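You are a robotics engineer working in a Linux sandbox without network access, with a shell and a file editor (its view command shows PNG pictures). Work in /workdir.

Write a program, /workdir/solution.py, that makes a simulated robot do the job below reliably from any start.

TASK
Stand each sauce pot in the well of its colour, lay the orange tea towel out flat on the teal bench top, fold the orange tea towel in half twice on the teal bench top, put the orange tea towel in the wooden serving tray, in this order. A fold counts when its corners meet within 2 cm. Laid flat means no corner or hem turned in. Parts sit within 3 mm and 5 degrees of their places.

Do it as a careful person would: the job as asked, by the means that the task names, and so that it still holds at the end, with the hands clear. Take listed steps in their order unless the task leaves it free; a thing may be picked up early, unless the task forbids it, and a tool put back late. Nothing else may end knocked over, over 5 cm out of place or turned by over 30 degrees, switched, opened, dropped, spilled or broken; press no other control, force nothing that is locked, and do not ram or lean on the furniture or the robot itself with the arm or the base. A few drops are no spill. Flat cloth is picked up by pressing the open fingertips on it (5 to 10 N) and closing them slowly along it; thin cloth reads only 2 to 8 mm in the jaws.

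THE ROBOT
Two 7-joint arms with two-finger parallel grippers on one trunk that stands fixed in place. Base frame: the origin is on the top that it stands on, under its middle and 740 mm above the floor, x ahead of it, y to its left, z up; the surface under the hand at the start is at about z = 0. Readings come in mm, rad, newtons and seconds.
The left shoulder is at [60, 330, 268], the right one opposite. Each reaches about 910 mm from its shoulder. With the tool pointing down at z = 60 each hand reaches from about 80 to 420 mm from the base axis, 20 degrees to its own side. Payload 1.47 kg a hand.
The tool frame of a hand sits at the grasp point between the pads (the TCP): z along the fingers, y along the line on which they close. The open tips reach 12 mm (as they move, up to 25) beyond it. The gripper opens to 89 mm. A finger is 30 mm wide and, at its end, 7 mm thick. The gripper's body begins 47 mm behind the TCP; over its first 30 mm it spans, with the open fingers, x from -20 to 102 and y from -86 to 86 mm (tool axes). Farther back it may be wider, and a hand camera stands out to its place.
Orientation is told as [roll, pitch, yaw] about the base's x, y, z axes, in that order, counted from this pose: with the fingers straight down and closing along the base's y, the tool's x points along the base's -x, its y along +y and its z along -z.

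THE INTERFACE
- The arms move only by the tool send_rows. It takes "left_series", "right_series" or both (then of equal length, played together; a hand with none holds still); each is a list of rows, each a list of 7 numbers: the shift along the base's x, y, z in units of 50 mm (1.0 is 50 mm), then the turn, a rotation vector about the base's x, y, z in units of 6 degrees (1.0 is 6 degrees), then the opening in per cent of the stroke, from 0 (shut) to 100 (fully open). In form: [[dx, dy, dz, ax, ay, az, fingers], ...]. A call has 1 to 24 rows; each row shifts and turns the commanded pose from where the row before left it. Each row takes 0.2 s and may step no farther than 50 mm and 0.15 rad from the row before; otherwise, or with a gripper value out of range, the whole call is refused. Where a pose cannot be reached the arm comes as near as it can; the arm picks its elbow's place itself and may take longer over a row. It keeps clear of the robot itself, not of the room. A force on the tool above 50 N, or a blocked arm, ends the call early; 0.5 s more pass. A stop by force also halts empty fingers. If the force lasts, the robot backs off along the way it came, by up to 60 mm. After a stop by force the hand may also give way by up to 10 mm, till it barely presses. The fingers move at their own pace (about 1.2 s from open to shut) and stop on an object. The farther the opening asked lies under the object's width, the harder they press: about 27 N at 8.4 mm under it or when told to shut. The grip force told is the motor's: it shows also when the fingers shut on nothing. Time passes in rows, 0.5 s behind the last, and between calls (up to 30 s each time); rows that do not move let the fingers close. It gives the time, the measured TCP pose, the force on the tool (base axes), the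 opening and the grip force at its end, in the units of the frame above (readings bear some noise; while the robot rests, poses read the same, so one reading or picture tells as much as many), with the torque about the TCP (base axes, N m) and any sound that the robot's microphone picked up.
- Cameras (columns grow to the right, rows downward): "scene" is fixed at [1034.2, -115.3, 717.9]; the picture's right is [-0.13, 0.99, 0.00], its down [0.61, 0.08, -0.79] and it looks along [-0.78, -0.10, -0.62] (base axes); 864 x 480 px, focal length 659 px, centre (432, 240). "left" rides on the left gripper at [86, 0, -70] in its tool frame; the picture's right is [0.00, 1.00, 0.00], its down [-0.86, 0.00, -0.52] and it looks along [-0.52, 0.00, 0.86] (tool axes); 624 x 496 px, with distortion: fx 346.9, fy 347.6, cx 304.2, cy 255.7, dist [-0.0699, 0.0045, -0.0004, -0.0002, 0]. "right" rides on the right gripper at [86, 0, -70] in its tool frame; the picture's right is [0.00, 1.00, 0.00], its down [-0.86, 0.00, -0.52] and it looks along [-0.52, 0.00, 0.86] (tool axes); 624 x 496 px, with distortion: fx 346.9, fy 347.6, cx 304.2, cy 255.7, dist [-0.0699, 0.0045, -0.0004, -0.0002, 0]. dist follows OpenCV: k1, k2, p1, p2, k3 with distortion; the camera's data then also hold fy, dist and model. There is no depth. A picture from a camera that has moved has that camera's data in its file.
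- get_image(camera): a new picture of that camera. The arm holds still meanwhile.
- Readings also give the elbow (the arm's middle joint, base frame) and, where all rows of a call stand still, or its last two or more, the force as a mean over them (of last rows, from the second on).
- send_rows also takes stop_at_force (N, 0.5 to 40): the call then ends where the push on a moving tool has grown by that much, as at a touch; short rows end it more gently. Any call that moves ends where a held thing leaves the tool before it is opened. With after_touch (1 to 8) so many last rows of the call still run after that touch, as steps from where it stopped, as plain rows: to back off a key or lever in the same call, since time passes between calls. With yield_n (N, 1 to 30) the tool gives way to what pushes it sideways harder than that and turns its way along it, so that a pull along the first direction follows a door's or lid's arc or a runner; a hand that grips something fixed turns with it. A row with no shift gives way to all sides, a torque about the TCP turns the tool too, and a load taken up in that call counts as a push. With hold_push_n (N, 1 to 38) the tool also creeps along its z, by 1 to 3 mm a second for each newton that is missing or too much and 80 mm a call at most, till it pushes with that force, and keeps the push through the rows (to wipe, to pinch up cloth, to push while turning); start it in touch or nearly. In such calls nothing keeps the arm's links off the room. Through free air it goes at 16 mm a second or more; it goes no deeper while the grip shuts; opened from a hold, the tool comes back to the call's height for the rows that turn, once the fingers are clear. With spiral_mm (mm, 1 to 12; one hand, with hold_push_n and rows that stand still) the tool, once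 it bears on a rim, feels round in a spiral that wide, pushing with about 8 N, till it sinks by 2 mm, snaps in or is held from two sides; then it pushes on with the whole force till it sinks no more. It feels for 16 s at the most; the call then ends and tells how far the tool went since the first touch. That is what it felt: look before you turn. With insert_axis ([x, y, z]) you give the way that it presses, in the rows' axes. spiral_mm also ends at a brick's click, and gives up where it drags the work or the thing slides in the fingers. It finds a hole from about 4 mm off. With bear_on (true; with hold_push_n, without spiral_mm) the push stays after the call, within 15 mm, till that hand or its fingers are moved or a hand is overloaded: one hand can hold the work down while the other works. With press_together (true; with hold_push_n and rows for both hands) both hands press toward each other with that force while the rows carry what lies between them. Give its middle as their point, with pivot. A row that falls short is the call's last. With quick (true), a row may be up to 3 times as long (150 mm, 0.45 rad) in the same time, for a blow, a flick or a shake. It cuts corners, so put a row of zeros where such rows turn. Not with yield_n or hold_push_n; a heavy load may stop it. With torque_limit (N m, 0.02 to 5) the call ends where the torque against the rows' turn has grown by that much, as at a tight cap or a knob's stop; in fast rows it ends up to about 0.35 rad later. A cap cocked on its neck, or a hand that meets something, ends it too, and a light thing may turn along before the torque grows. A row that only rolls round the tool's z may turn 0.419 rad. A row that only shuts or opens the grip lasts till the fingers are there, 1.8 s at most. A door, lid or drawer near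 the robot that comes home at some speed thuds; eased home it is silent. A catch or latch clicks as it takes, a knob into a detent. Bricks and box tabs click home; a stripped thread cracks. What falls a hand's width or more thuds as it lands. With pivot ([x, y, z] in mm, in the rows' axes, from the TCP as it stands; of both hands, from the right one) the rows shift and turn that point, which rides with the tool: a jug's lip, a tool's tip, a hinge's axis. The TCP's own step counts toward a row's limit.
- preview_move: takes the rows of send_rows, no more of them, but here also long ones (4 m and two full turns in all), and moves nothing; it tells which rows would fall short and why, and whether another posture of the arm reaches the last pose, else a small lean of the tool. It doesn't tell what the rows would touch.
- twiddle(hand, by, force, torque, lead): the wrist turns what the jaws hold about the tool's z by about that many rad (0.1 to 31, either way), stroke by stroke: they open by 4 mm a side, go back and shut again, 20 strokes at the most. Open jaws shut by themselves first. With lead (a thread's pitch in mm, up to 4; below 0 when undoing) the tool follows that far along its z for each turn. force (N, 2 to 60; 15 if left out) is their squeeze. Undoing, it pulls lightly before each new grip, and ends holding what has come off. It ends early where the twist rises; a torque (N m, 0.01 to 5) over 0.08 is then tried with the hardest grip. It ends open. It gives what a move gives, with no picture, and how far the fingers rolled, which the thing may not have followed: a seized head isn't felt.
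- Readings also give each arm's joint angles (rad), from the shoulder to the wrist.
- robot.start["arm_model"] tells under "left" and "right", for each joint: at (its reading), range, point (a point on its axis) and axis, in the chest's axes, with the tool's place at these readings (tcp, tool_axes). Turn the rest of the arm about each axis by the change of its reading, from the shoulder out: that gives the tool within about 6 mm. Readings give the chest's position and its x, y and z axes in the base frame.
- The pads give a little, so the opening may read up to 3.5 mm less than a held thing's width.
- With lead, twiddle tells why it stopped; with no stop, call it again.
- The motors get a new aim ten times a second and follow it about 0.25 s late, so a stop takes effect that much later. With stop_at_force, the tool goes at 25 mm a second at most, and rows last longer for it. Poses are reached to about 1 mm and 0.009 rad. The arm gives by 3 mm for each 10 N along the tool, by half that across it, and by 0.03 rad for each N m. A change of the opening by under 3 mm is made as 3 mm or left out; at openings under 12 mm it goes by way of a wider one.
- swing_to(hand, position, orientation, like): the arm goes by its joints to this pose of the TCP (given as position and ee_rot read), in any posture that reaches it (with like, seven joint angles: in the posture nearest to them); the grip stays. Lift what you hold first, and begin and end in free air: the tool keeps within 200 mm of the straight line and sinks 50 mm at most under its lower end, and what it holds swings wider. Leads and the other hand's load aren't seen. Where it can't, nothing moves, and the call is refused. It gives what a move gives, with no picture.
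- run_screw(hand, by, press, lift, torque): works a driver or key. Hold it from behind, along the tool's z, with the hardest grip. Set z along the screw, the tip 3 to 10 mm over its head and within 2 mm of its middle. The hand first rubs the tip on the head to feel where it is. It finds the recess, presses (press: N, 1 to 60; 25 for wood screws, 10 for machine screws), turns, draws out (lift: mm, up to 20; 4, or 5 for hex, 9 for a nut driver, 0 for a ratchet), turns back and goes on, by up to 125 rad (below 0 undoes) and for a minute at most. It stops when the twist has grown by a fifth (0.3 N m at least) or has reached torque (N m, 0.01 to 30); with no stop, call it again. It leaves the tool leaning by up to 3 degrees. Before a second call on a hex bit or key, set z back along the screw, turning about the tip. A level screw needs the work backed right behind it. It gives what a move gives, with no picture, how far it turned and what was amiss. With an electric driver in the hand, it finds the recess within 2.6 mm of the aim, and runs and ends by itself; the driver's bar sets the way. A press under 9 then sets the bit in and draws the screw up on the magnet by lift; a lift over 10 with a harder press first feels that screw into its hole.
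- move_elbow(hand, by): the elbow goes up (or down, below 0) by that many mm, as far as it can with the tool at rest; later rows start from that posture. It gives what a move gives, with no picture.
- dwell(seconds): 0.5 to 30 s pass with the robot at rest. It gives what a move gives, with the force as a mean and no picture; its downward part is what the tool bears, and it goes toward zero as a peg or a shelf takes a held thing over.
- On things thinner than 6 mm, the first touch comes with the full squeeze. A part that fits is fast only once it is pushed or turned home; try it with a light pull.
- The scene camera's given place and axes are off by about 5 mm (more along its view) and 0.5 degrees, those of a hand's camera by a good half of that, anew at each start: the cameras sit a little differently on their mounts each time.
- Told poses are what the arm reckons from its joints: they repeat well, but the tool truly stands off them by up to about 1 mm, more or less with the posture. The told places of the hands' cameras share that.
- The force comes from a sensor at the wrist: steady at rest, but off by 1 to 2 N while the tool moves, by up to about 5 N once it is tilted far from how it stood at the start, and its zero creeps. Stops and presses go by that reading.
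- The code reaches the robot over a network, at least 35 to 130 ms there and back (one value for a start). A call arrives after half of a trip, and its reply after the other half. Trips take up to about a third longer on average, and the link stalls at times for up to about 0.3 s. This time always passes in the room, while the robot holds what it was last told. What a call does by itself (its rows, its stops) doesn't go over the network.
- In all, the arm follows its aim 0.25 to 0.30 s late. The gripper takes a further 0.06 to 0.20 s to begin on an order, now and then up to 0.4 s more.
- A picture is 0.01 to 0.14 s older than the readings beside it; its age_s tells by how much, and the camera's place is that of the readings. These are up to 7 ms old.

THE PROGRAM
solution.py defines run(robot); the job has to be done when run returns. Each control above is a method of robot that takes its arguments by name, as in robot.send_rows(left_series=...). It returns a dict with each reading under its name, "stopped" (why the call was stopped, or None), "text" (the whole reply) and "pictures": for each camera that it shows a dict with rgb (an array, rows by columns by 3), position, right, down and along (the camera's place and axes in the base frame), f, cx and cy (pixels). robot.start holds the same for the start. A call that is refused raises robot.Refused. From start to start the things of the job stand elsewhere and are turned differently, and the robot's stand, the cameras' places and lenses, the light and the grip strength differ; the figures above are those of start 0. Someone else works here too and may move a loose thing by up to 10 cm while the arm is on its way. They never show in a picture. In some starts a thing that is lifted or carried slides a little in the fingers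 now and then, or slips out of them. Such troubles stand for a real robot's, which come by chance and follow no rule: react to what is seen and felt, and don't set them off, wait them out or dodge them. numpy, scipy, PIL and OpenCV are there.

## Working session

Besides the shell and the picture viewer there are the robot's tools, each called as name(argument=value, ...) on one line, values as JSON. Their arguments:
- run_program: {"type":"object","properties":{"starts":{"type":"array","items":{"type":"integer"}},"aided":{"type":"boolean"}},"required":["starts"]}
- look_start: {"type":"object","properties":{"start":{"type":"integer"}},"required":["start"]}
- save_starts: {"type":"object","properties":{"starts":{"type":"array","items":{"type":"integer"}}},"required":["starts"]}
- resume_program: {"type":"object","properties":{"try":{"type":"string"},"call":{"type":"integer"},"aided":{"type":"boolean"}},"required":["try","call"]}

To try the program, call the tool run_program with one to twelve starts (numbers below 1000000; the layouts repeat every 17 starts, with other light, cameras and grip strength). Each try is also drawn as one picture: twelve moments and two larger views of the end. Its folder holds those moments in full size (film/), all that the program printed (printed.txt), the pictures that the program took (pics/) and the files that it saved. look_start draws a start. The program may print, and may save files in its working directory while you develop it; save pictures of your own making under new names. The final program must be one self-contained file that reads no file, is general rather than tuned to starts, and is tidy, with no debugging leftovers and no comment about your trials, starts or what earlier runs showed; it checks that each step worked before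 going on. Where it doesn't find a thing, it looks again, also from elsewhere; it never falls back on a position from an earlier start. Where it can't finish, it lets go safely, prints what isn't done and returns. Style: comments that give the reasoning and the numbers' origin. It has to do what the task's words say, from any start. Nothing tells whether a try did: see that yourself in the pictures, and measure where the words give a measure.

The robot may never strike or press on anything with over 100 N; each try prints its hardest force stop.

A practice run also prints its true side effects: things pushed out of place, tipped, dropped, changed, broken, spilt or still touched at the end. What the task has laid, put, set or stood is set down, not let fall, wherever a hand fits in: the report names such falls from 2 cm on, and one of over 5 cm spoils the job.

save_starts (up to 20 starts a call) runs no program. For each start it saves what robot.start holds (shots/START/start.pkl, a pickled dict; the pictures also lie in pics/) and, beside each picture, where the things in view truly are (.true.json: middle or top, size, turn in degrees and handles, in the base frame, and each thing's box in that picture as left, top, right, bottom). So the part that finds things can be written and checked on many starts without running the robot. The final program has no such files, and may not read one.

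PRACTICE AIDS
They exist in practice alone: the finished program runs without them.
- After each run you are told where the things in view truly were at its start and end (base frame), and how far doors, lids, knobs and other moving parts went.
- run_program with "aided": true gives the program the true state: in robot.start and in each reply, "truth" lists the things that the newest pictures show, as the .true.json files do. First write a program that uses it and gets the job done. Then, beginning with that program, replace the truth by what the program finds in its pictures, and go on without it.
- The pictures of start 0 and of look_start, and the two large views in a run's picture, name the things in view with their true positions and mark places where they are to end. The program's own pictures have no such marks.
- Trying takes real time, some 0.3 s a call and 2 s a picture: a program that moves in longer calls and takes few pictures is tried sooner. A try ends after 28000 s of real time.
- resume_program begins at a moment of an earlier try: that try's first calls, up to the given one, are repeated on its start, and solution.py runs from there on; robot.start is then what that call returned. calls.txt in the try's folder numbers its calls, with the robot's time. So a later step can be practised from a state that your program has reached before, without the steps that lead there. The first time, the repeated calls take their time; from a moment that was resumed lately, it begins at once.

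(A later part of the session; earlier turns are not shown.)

View /workdir/runs/073_start67/film.png

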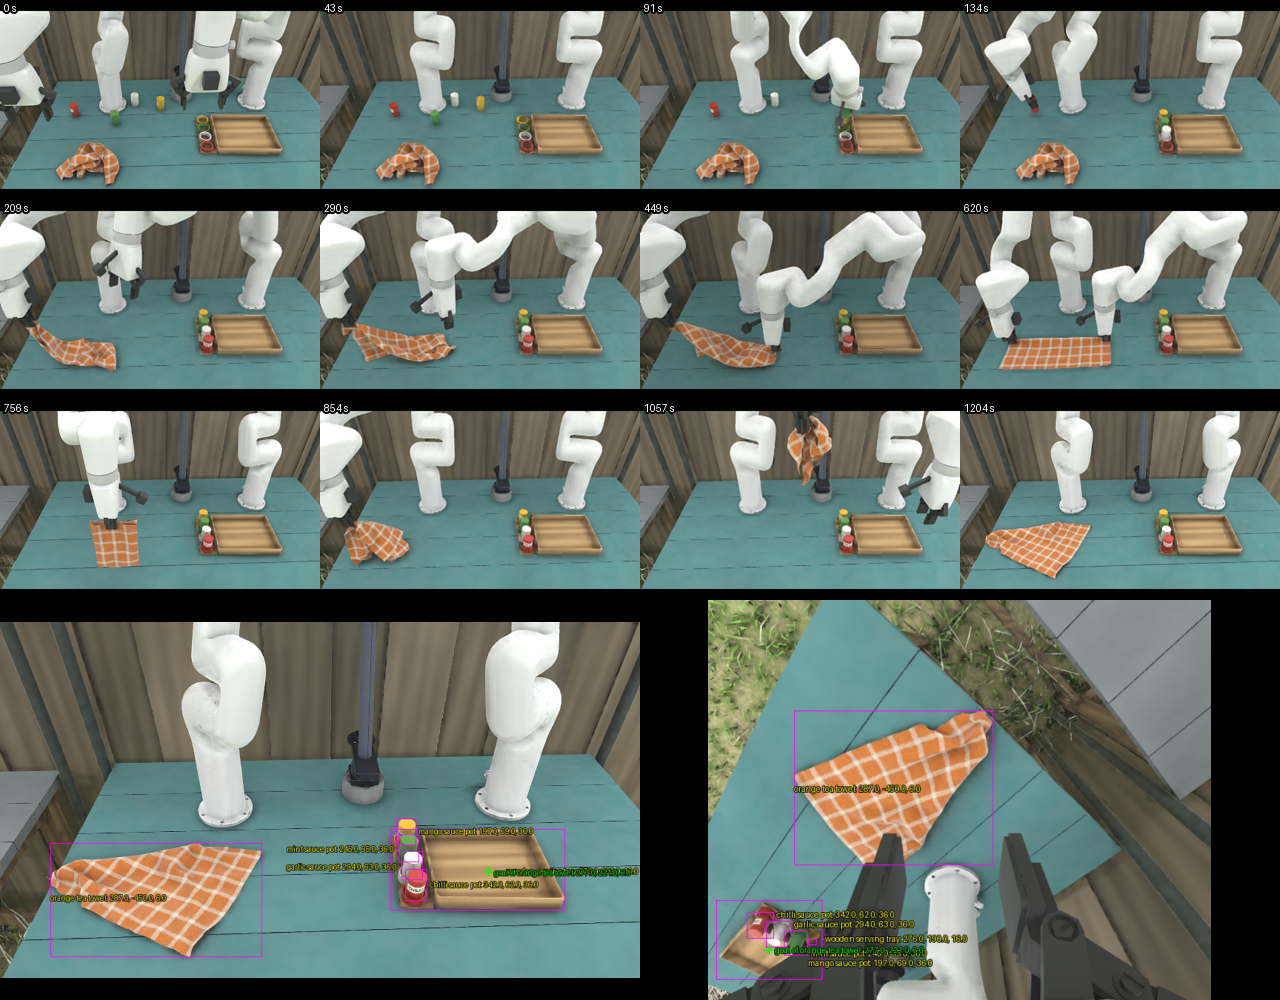

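```bash
cd /workdir/dev; wc p0_core.py p1_see.py p1t_see.py p2_room.py p3_pots.py p4_towel.py dbg.py e4.py; cat p0_core.py
```

```text
   361   2009  16312 p0_core.py
   264   1656  13092 p1_see.py
   239   1691  13579 p1t_see.py
   244   1700  13010 p2_room.py
   517   3105  26472 p3_pots.py
   966   6916  54464 p4_towel.py
    73    499   3814 dbg.py
     2      7     89 e4.py
  2666  17583 140832 total
import itertools
from collections import namedtuple
from functools import cached_property

import cv2
import numpy as np
from scipy import ndimage, optimize, signal
from scipy.spatial.transform import Rotation

HANDS = ("left", "right")
UP = np.array([0.0, 0.0, 1.0])
TOOL_DOWN = np.diag([-1.0, 1.0, -1.0])   # tool axes at roll = pitch = yaw = 0
TEAL = np.array([0.345, 0.51, 0.51])     # the bench's colour in a neutral picture
STROKE = 89.0                            # mm between the fully open fingers


class GiveUp(Exception):
    """A step cannot be finished; the message says what is not done."""


# ----------------------------------------------------------------- geometry

def unit(v):
    return np.asarray(v, float) / max(np.linalg.norm(v), 1e-9)


def dist(a, b):
    return float(np.linalg.norm(np.subtract(a, b)))


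def heading(v):
    return float(np.degrees(np.arctan2(v[1], v[0])))


def direction(degrees):
    return np.stack([np.cos(np.radians(degrees)), np.sin(np.radians(degrees))], axis=-1)


def left_of(v):
    return np.stack([-v[..., 1], v[..., 0]], axis=-1)


def wrap(degrees):
    return (degrees + 180.0) % 360.0 - 180.0


def at(xy, z):
    """Points from their x, y (any further coordinate is dropped) and a height."""
    xy = np.asarray(xy, float)[..., :2]
    return np.concatenate([xy, np.broadcast_to(z, xy.shape[:-1])[..., None]], axis=-1)


def climb(score, start, span):
    """The best point of `score` within `span` of `start`, by ever finer grids."""
    square = np.array(list(itertools.product(range(-6, 7), repeat=2)), float)
    for step in (span / 6, span / 24, span / 96):
        places = start + step * square
        scores = score(places)
        start = places[scores.argmax()]
    return start, float(scores.max())


class Pose:
    """A tool pose: the TCP, the yaw and the lean, in degrees. The camera sits on the
    side opposite to direction(yaw) and looks that way. The lean tells how far the
    fingers point away from straight down: toward direction(yaw), and to its left."""

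    def __init__(self, p, yaw, lean=(0.0, 0.0)):
        self.p, self.yaw, self.lean = np.array(p, float), float(yaw), np.array(lean, float)

    @classmethod
    def leaning(cls, p, yaw, level):
        """The same, with the lean given as a vector in the base's x and y."""
        return cls(p, yaw, (np.dot(level, direction(yaw)), np.dot(level, direction(yaw + 90))))

    @classmethod
    def of(cls, p, axes):
        level = np.degrees(np.arccos(np.clip(-axes[2, 2], -1, 1))) * unit(axes[:2, 2])
        upright = (cls(p, 0.0, level).axes @ TOOL_DOWN).T @ axes
        return cls.leaning(p, heading(-upright[:2, 0]), level)

    @property
    def axes(self):
        tilt = Rotation.from_rotvec([self.lean[1], -self.lean[0], 0.0], degrees=True)
        return (Rotation.from_euler("z", self.yaw, degrees=True) * tilt).as_matrix() @ TOOL_DOWN

    def moved(self, shift):
        return Pose(self.p + shift, self.yaw, self.lean)

    def to(self, p):
        return Pose(p, self.yaw, self.lean)

    def toward(self, other, s):
        return Pose(self.p + s * (other.p - self.p), self.yaw + s * (other.yaw - self.yaw),
                    self.lean + s * (other.lean - self.lean))


class View:
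    """One picture with its camera model."""

    def __init__(self, picture, mount=np.zeros(6)):
        self.picture = picture
        self.rgb = np.ascontiguousarray(picture["rgb"])
        told = np.array([picture[k] for k in ("right", "down", "along")], float).T
        # `mount` is how far the camera truly sits off its told place, in its own axes.
        self.origin = np.array(picture["position"], float) + told @ mount[:3]
        self.axes = told @ Rotation.from_rotvec(mount[3:], degrees=True).as_matrix()
        self.K = np.array([[picture["f"], 0, picture["cx"]],
                           [0, picture.get("fy", picture["f"]), picture["cy"]], [0, 0, 1.0]])
        self.lens = np.array(picture.get("dist", np.zeros(5)), float)

    def project(self, points):
        """Pixels of base-frame points; far outside the picture for those not in front."""
        points = np.asarray(points, float)
        c = (points.reshape(-1, 3) - self.origin) @ self.axes
        x, y = (c[:, :2] / np.maximum(c[:, 2:], 1e-3)).T
        r2 = np.minimum(x * x + y * y, 3.0)   # the lens polynomial holds only in the picture
        k1, k2, p1, p2, k3 = self.lens[:5]
        radial = 1 + r2 * (k1 + r2 * (k2 + r2 * k3))
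        u = x * radial + 2 * p1 * x * y + p2 * (r2 + 2 * x * x)
        v = y * radial + 2 * p2 * x * y + p1 * (r2 + 2 * y * y)
        pixels = np.c_[u, v] * self.K[[0, 1], [0, 1]] + self.K[:2, 2]
        pixels[c[:, 2] < 1] = -1e4
        return np.clip(pixels, -1e4, 1e4).reshape(points.shape[:-1] + (2,))

    def rays(self, pixels):
        flat = cv2.undistortPoints(np.asarray(pixels, float).reshape(-1, 1, 2), self.K, self.lens)
        rays = np.c_[flat.reshape(-1, 2), np.ones(len(flat))] @ self.axes.T
        return rays / np.linalg.norm(rays, axis=1, keepdims=True)

    def on_level(self, pixels, z):
        """x, y where the pixels' rays meet the level plane at height z."""
        rays = self.rays(pixels)
        reach = (z - self.origin[2]) / np.minimum(rays[:, 2:], -1e-3)
        return (self.origin + rays * reach)[:, :2].reshape(np.shape(pixels))

    def sample(self, image, points):
        """The image's values at base-frame points; 0 outside the picture."""
        pixels = self.project(points).astype(np.float32)
        count = pixels.size // 2
        block = np.resize(pixels, (count // 1024 + 1, 1024, 2))   # remap limits a side's length
        values = cv2.remap(np.asarray(image, np.float32), block, None, cv2.INTER_LINEAR)
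        return values.reshape(block.size // 2, -1)[:count].reshape(pixels.shape[:-1] + image.shape[2:])

    @cached_property
    def colour(self):
        """The picture, smoothed and scaled so that the bench has its usual teal:
        that takes out each camera's brightness and colour cast."""
        rgb = cv2.GaussianBlur(self.rgb.astype(np.float32) / 255.0, (0, 0), 0.7)
        h, s, v = cv2.split(cv2.cvtColor(rgb, cv2.COLOR_RGB2HSV))
        bench = (h > 140) & (h < 220) & (s > 0.15) & (v > 0.25)
        if bench.mean() < 0.02:
            return rgb
        return rgb * (TEAL / np.median(rgb[bench], axis=0)).astype(np.float32)

    @cached_property
    def pale(self):
        """Blue over green: mango 0.4, towel 0.53, wood 0.72, the towel's stripes 0.87.
        Unlike the hue, that also holds where a bright picture's red is cut off."""
        return self.colour[..., 2] / np.maximum(self.colour[..., 1], 0.02)

    @cached_property
    def mask(self):
        """Pixels by material. Each limit lies between the hues of the balanced
        materials: chilli 5, towel 24, wood 33, mango 44, mint 109, bench 180."""
        h, s, v = cv2.split(cv2.cvtColor(self.colour, cv2.COLOR_RGB2HSV))
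        dark = (s < 0.2) & (v < 0.36)
        return {"teal": (h > 150) & (h < 210) & (s > 0.14) & (v > 0.16),
                "red": ((h < 13) | (h > 345)) & (s > 0.42) & (v > 0.2),
                "yellow": (h > 38) & (h < 66) & (s > 0.46) & (v > 0.3),
                "green": (h > 90) & (h < 135) & (s > 0.28) & (v > 0.18),
                "white": (s < 0.13) & (v > 0.48),
                "wood": (h > 27) & (h < 38) & (s > 0.33) & (s < 0.56) & (v > 0.2),
                "orange": (h > 13) & (v > 0.2) & ((h < 29) & (s > 0.5) | (h < 41) & (np.abs(self.pale - 0.55) < 0.08)),
                "cloth": (self.colour[..., 0] > self.colour[..., 1] - 0.04) & (v > 0.25) & ~dark,
                "dark": dark}


# ------------------------------------------------------------------- motion

def row(a, b, gap):
    """The row from one pose to another, in the interface's units."""
    turn = Rotation.from_matrix(b.axes @ a.axes.T).as_rotvec(degrees=True)
    return np.r_[(b.p - a.p) / 50.0, turn / 6.0, np.clip(100.0 * gap / STROKE, 0.0, 100.0)].round(6).tolist()


class Chain:
    """One arm's joints, from arm_model. The robot follows rows with the least turn of
    its joints, so that the elbow drifts aside; the same rule here foretells where to."""

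    def __init__(self, model, chest):
        self.points, self.axes = chest + model["point"], np.array(model["axis"])
        self.zero, self.range = np.array(model["at"]), np.array(model["range"])
        self.tcp, self.tool = chest + model["tcp"], np.array(model["tool_axes"]).T

    def state(self, joints):
        """A point on each joint's axis, these axes, the TCP and the tool's axes."""
        turn, shift, points, axes = np.eye(3), np.zeros(3), [], []
        for point, axis, angle in zip(self.points, self.axes, joints - self.zero):
            points.append(turn @ point + shift)
            axes.append(turn @ axis)
            step = cv2.Rodrigues(axis * angle)[0]
            turn, shift = turn @ step, shift + turn @ (point - step @ point)
        return np.array(points), np.array(axes), turn @ self.tcp + shift, turn @ self.tool

    def solve(self, joints, p, tool):
        """The nearest joints for a tool pose close by, and the way in which they can
        turn without moving the tool. 300 mm count as much as a radian."""
        for _ in range(2):
            points, axes, tcp, now = self.state(joints)
            rates = np.c_[np.cross(axes, tcp - points) / 300, axes].T
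            error = np.r_[(p - tcp) / 300, cv2.Rodrigues(tool @ now.T)[0][:, 0]]
            joints = joints + rates.T @ np.linalg.solve(rates @ rates.T + 1e-4 * np.eye(6), error)
        return joints, np.linalg.svd(rates)[2][6]

    def follow(self, joints, poses):
        track = [joints]
        for pose in poses:
            track.append(self.solve(track[-1], pose.p, pose.axes)[0])
        return np.array(track)

    def swivels(self, joints, stray):
        """Other postures with the same tool pose, as far as a swing by the joints takes
        the tool no more than `stray` mm off its place."""
        held = self.state(joints)[2:]
        for sign in (1, -1):
            there, free = self.solve(joints, *held)
            way = sign * free
            for _ in range(6):
                there, free = self.solve(there + 0.25 * way, *held)
                way = free * np.sign(free @ way)
                if dist(self.state((joints + there) / 2)[2], held[0]) > stray:
                    break
                yield there


class Arms:
    """Both arms: keeps the latest readings and turns way points into rows."""

    def __init__(self, robot):
        self.robot, self.now = robot, robot.start
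        model = robot.start["arm_model"]
        chest = np.array(robot.start["chest position"], float)
        self.chain = {h: Chain(model[h], chest) for h in HANDS}
        self.shoulder = {h: self.chain[h].points[0] for h in HANDS}
        # The two arms count their joints about the upright in opposite senses.
        self.sense = {h: np.sign(model[h]["axis"][0][2]) for h in HANDS}
        self.gap = {h: float(robot.start[h + "_opening"]) for h in HANDS}
        self.mount = {camera: np.zeros(6) for camera in HANDS + ("scene",)}

    def note(self, reply):
        self.now = {**self.now, **reply}
        return reply

    def bearing(self, hand, p):
        return heading(np.subtract(p[:2], self.shoulder[hand][:2]))

    def twist(self, hand, pose):
        """The wrist's turn from the middle of its range, where the camera is on the
        side away from the shoulder. The joint ends at 175 degrees either way."""
        return wrap(pose.yaw - self.bearing(hand, pose.p) - 180.0)

    def unwound(self, hand, pose):
        """The pose with its yaw counted from that middle: between two such yaws the wrist
        does not cross its stop."""
        return Pose(pose.p, self.bearing(hand, pose.p) + 180.0 + self.twist(hand, pose), pose.lean)

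    def pose(self, hand):
        """The measured pose, its yaw counted on through the wrist joint's turn."""
        axes = Rotation.from_euler("xyz", self.now[hand + "_ee_rot"]).as_matrix() @ TOOL_DOWN
        pose = Pose.of(self.now[hand + "_position"], axes)
        joint = -self.sense[hand] * np.degrees(self.joints(hand)[6])
        near = self.bearing(hand, pose.p) + 180.0 + joint
        pose.yaw = near + wrap(pose.yaw - near)
        return pose

    def joints(self, hand):
        return np.array(self.now[hand + "_joint angles"], float)

    def opening(self, hand):
        return float(self.now[hand + "_opening"])

    def force(self, hand):
        return np.array(self.now[hand + "_contact_force"], float)

    def wrench(self, hand):
        return np.array([self.now[hand + "_contact_force"], self.now[hand + "_torque"]], float)

    def rows(self, paths, step, row_turn=0.14):
        """Rows through the way points, the hands keeping in time with each other; the
        interface allows 50 mm and 0.15 rad a row."""
        paths = {h: [p] if isinstance(p, Pose) else list(p) for h, p in paths.items()}
        here = {h: self.pose(h) for h in paths}
        series = {h: [] for h in paths}
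        for k in range(max(map(len, paths.values()), default=0)):
            there, count = {}, 1
            for h, path in paths.items():
                goal = there[h] = self.unwound(h, path[min(k, len(path) - 1)])
                turn = np.radians(np.hypot(goal.yaw - here[h].yaw, dist(goal.lean, here[h].lean)))
                count = max(count, int(np.ceil(dist(goal.p, here[h].p) / step)),
                            int(np.ceil(turn / row_turn)))
            for h in paths:
                way = [here[h].toward(there[h], s) for s in np.linspace(0, 1, count + 1)]
                series[h] += [row(a, b, self.gap[h]) for a, b in zip(way, way[1:])]
            here = there
        return series

    def send(self, series, **options):
        """Plays rows, 24 to a call; returns why they were stopped, or None."""
        for k in range(0, max(map(len, series.values()), default=0), 24):
            part = {h + "_series": rows[k:k + 24] for h, rows in series.items()}
            stopped = self.note(self.robot.send_rows(**part, **options))["stopped"]
            if stopped:
                return stopped
        return None

    def move(self, paths, step=48.0, **options):
        return self.send(self.rows(paths, step), **options)

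    def reaches(self, paths):
        """Asks the robot whether it could follow these way points from where it is."""
        series = self.rows(paths, step=400.0, row_turn=1.5)
        try:
            reply = self.robot.preview_move(**{h + "_series": r for h, r in series.items()})
        except self.robot.Refused:
            return False
        return "short" not in reply["text"]

    def off(self, hand, goal):
        """How far the hand is from a pose, in mm; a degree counts as a millimetre."""
        here = self.pose(hand)
        turn = Rotation.from_matrix(goal.axes @ here.axes.T).magnitude()
        return dist(here.p, goal.p) + float(np.degrees(turn))

    def settle(self, hand, goal):
        """A move ends up to 1 mm off its aim; a short step takes most of that out."""
        for _ in range(2):
            if self.off(hand, goal) > 0.6:
                self.move({hand: goal})

    def grip(self, gaps):
        self.gap.update(gaps)
        return self.send({h: [row(self.pose(h), self.pose(h), gap)] for h, gap in gaps.items()})

    def look(self, camera):
        reply = self.note(self.robot.get_image(camera=camera))
        return View(reply["pictures"][camera], self.mount[camera])

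    def swing(self, hand, pose, like=None):
        """Goes by the joints, by default to a plain posture: elbow up, wrist near its
        middle. Tells whether the robot did so."""
        if like is None:
            turn = self.sense[hand] * np.radians([self.bearing(hand, pose.p), -self.twist(hand, pose)])
            like = [turn[0], -0.2, 0.0, 1.9, 0.0, 1.4, turn[1]]
        angles = Rotation.from_matrix(pose.axes @ TOOL_DOWN.T).as_euler("xyz")
        try:
            reply = self.robot.swing_to(hand=hand, position=pose.p.tolist(),
                                        orientation=angles.tolist(), like=[float(a) for a in like])
        except self.robot.Refused:
            return False
        return not self.note(reply)["stopped"]
```

```bash
cd /workdir/dev; cat p2_room.py
```

```text
# ------------------------------------------------- keeping clear of the room

# The fence stands about 205 mm behind the origin. Poses are chosen so that an upright
# elbow stays before the first x; no move is made that takes it past the second.
REAR_PLANNED, REAR_NEVER = -135.0, -180.0


def tip_length(gap):
    """How far the fingertips reach beyond the TCP. The fingers swing on 55 mm links:
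    12 mm when open and at most 25, as the interface says."""
    return np.sqrt(55.0 ** 2 - (35.5 - (STROKE - gap) / 2) ** 2) - 30.0


def elbow_rear(x, sideways):
    """The rearmost x of the elbow's housing, which reaches 60 mm round the joint and
    120 mm along its axis; `sideways` is that axis' x."""
    return x - 60.0 - 60.0 * np.abs(sideways)


def hand_points(gap):
    """Points on the outside of the hand, in its tool frame."""
    tip, half = tip_length(gap), gap / 2
    blocks = [((-15, 0, 15), (half, half + 8), (tip, tip - 20)),       # pads
              ((-15, 15), (half + 20,), (tip - 42,)),                  # finger roots
              ((-20, 20), (half + 42,), (-47, -77)),                   # knuckles
              ((70, 86, 102), (0, 20), (-47, -90)),                    # camera
              ((-38, 38), (0, 55), (-80, -150)),                       # body
              ((-70,), (20,), (-85, -130)),                            # box on its back
              ((-45, 45), (25,), (-200, -260)), ((0,), (50,), (-200, -260))]   # wrist
    points = np.array([p for block in blocks for p in itertools.product(*block)], float)
    return np.r_[points, points * [1, -1, 1]]


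class Room(Arms):
    """The arms together with what is known of the bench and the things on it."""

    def __init__(self, robot):
        super().__init__(robot)
        self.bench, self.tray, self.heap = None, None, []
        self.pots = {}                                        # colour: (place, height of its foot)
        self.load = dict.fromkeys(HANDS, np.zeros((0, 3)))    # a held pot, in the tool frame

    def posts(self, without=()):
        """Upright cylinders to keep off, as rows of x, y, radius, bottom, top."""
        posts = [(0, 0, 52, 0, 60), (20, 0, 40, 55, 112), (-70, 0, 40, 55, 112),
                 (-15, 0, 28, 0, 900)]                        # the mast between the arms
        for x, y, _ in self.shoulder.values():
            posts += [(x, y, 64, 0, 14), (x, y, 48, 0, 200), (x, y, 78, 190, 330)]
        posts += [(*place, POT_RADIUS, 0, foot + POT_HEIGHT)
                  for colour, (place, foot) in self.pots.items() if colour not in without]
        return np.array(posts + ([] if "towel" in without else self.heap), float)

    def room_at(self, points, without=()):
        """The least distance from the points to the posts and the tray."""
        posts, z = self.posts(without), points[:, 2:]
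        aside = np.linalg.norm(points[:, None, :2] - posts[:, :2], axis=2) - posts[:, 2]
        room = np.max([aside, z - posts[:, 4], posts[:, 3] - z], axis=0).min()
        for shape, top in ((self.tray.footprint, RIM_Z), (self.tray.box, WALL_Z)) if self.tray else ():
            room = min(room, np.maximum(-depth_in(shape, points), z[:, 0] - top).min())
        return float(room)

    def clearance(self, pose, gap, without=()):
        return self.room_at(pose.p + hand_points(gap) @ pose.axes.T, without)

    def wrist(self, hand, pose):
        """The wrist joint as seen from the shoulder. It lies 247 mm behind the TCP and
        76 mm to the side, in the upright plane of the arm (arm_model)."""
        along = pose.axes[:, 2]
        flange = pose.p - 247.0 * along - self.shoulder[hand]
        return flange + 76.0 * unit(np.cross(np.cross(UP, flange), along))

    def stretch(self, hand, pose):
        return float(np.linalg.norm(self.wrist(hand, pose)))

    def rear(self, hand, pose):
        """How far back the elbow reaches when it stands over the line from shoulder to
        wrist; the upper arm is 298 mm long and the forearm 351 mm (arm_model)."""
        wrist = self.wrist(hand, pose)
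        span, level = np.linalg.norm(wrist), np.linalg.norm(wrist[:2])
        opened = np.arccos(np.clip((298.0 ** 2 + span ** 2 - 351.0 ** 2) / (2 * 298.0 * span), -1, 1))
        out = 298.0 * np.cos(np.arctan2(wrist[2], level) + opened)
        return elbow_rear(self.shoulder[hand][0] + out * wrist[0] / level, wrist[1] / level)

    def in_reach(self, hand, pose, far=628.0):
        """The arm spans 134 to 648 mm. Folded up, or with its wrist over its own foot, it
        pushes its elbow back toward the fence. The robot keeps a wrist 180 mm from the
        other arm's shoulder."""
        wrist = self.wrist(hand, pose)
        return (160 < np.linalg.norm(wrist) < far and wrist[:2] @ direction(self.bearing(hand, pose.p)) > 60
                and abs(self.twist(hand, pose)) < 155 and self.rear(hand, pose) > REAR_PLANNED
                and dist((pose.p - 200 * pose.axes[:, 2])[:2], self.shoulder[other(hand)][:2]) > 190)

    def route(self, hand, start, goal, z=0.0, near=190.0):
        """Way points on an arc round the hand's own shoulder, at the height z or more:
        a straight line might pass too near the arm's foot."""
        ends = [np.array([dist(p.p[:2], self.shoulder[hand][:2]), self.bearing(hand, p.p),
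                          self.twist(hand, p), max(p.p[2], z), *p.lean]) for p in (start, goal)]
        legs = max(1 if near < 200 else 2, int(np.ceil(abs(ends[1][1] - ends[0][1]) / 28.0)))
        way = []
        for k in range(legs + 1):
            radius, bearing, twist, height, *lean = ends[0] + (ends[1] - ends[0]) * k / legs
            radius = max(radius, near) if 0 < k < legs else radius
            place = self.shoulder[hand][:2] + radius * direction(bearing)
            way.append(Pose(at(place, height), bearing + 180 + twist, lean))
        return way[0 if start.p[2] < z - 3 else 1:] + ([goal] if goal.p[2] < z else [])

    def along(self, hand, start, way):
        """Poses every 30 mm or 15 degrees along the way points."""
        poses = []
        for a, b in zip([start] + way, way):
            a, b = self.unwound(hand, a), self.unwound(hand, b)
            count = int(max(dist(a.p, b.p) / 30, abs(a.yaw - b.yaw) / 15)) + 2
            poses += [a.toward(b, s) for s in np.linspace(0, 1, count)[1:]]
        return poses

    def clear_route(self, hand, start, goal, gap, load, without=()):
        """The lowest route on which the hand, and the tool-frame points of its `load`,
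        keep 12 mm off everything, or as much as they have at its ends; else None."""
        points = np.r_[hand_points(gap), load]

        def room(pose):
            return self.room_at(pose.p + points @ pose.axes.T, without)

        need = min(12.0, room(start) - 1, room(goal) - 1)
        back = min(REAR_PLANNED, self.rear(hand, start), self.rear(hand, goal)) - 12

        def clear(first, way):
            return all(room(p) > need and self.rear(hand, p) > back for p in self.along(hand, first, way))

        def arc(first, last):
            shapes = itertools.product((0.0, 115.0, 150.0, 190.0, 260.0, 330.0), (190.0, 280.0, 380.0))
            ways = (self.route(hand, first, last, z, near) for z, near in shapes)
            return next((way for way in ways if clear(first, way)), None)

        def way_out(pose):
            """Between the mast and an arm's foot no arc may fit; a straight line leads out forward."""
            changes = itertools.product((160, 80), (0, 70, -70), (110, 40), (0, 40, -40), (0.0, 0.5, 1.0))
            exits = (Pose(pose.p + shift, pose.yaw + turn, part * pose.lean) for *shift, turn, part in changes)
            return next((p for p in exits if self.in_reach(hand, p) and clear(pose, [p])), pose) if pose.p[0] < 150 else pose

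        way = arc(start, goal)
        if way is None and min(start.p[0], goal.p[0]) < 150:
            first, last = way_out(start), way_out(goal)
            way = arc(first, last)
            way = way and [first] + way + [goal]
        return way

    def foresee(self, hand, joints, poses):
        """For the arm following the poses from these joints: how far back its elbow
        reaches at each, and a cost that is under 1.5 where the elbow stays upright, off
        the fence and every joint off its stop."""
        chain = self.chain[hand]
        track = chain.follow(joints, poses)
        points, axes = (np.array(part) for part in zip(*(chain.state(q)[:2] for q in track)))
        rear = elbow_rear(points[:, 3, 0], axes[:, 3, 0])
        elbow, wrist = (points[:, k, :2] - points[0, 0, :2] for k in (3, 5))
        aside = (elbow * left_of(wrist)).sum(axis=1) / np.linalg.norm(wrist, axis=1)
        spare = np.minimum(track - chain.range[:, 0], chain.range[:, 1] - track).min(axis=1)
        cost = ((np.maximum(REAR_PLANNED - rear, 0) / 15) ** 2 + (aside / 100) ** 2
                + (track[:, 2] / 1.2) ** 2 + (np.maximum(0.15 - spare, 0) / 0.06) ** 2)
        return rear, float(cost.max())

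    def prepare(self, hand, way):
        """Where the hand is in free air, swivels the elbow to the posture from which the
        arm follows the way best. Returns the cost that is left."""
        here = self.pose(hand)
        poses = self.along(hand, here, way)
        body = here.p + np.r_[hand_points(self.gap[hand]), self.load[hand]] @ here.axes.T
        room = min(self.room_at(body), body[:, 2].min(), 50.0)
        for _ in range(3):
            cost = self.foresee(hand, self.joints(hand), poses)[1]
            if cost < 1.5 or room < 20:
                break
            options = [(self.foresee(hand, q, poses)[1], q) for q in self.chain[hand].swivels(self.joints(hand), room / 2)]
            least, like = min(options, key=lambda o: o[0], default=(cost, None))
            if least > cost - 0.6 or not self.swing(hand, here, like):
                break
            LOG("   swivel", hand, cost, least, self.off(hand, here))
            cost = least
        return cost

    def move(self, paths, step=48.0, **options):
        for hand, path in paths.items():
            poses = self.along(hand, self.pose(hand), [path] if isinstance(path, Pose) else list(path))
            rear = self.foresee(hand, self.joints(hand), poses)[0]
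            if rear.min() < min(REAR_NEVER, rear[0] - 3):
                LOG("   FENCE", hand, rear[0], rear.min(), poses[0].p, poses[-1].p)
                return "the elbow would meet the fence"
        return super().move(paths, step, **options)

    def travel(self, hand, goal, step=48.0, without=()):
        """Takes the hand to the goal if there is a way; tells whether it got there. A way
        that no one posture serves is taken leg by leg."""
        if self.off(hand, goal) < 2:
            return True
        way = self.clear_route(hand, self.pose(hand), goal, self.gap[hand], self.load[hand], without)
        if way is None:
            return False
        legs = [way] if self.prepare(hand, way) < 2.5 else [[pose] for pose in way]
        for leg in legs:
            if len(legs) > 1:
                self.prepare(hand, leg)
            if not self.reaches({hand: leg}) or self.move({hand: leg}, step):
                return False
        return self.off(hand, goal) < 8

    def rest_pose(self, hand):
        """High up on the hand's own side, out of the other hand's way and view."""
        bearing = 48.0 * np.sign(self.shoulder[hand][1])
        return Pose(at(self.shoulder[hand][:2] + 400 * direction(bearing), 380), bearing + 180)

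    def park(self, hand):
        goal = self.rest_pose(hand)
        if self.off(hand, goal) > 15 and not self.travel(hand, goal):
            here = self.pose(hand)
            self.move({hand: here.moved(-80 * here.axes[:, 2])})
            self.swing(hand, goal)

    def viewpoint(self, hand, target, distance, twist, lean=0.0):
        """A pose whose camera has the target at that distance, 18 degrees off the
        fingers' direction: in the upper part of the picture, clear of the fingers."""
        pose = Pose(np.zeros(3), self.bearing(hand, target) + 180 + twist, (lean, 0))
        sight = np.array([86.0, 0, -70]) + distance * np.array([-0.31, 0, 0.95])
        return pose.to(target - pose.axes @ sight)

    def look_at(self, hand, target, distance, twists=(0, 50, -50, 100, -100), leans=(0, 20, -20, -40)):
        """A picture of the target from the first viewpoint that the hand can take."""
        self.park(other(hand))
        self.gap[hand] = STROKE
        for lean, twist in itertools.product(leans, twists):
            pose = self.viewpoint(hand, target, distance, twist, lean)
            if (self.in_reach(hand, pose) and self.clearance(pose, self.gap[hand]) > 10
                    and self.travel(hand, pose)):
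                return self.look(hand)
        return None

    def nearer_hand(self, place):
        return min(HANDS, key=lambda h: dist(place[:2], self.shoulder[h][:2]))


def other(hand):
    return HANDS[1 - HANDS.index(hand)]
```

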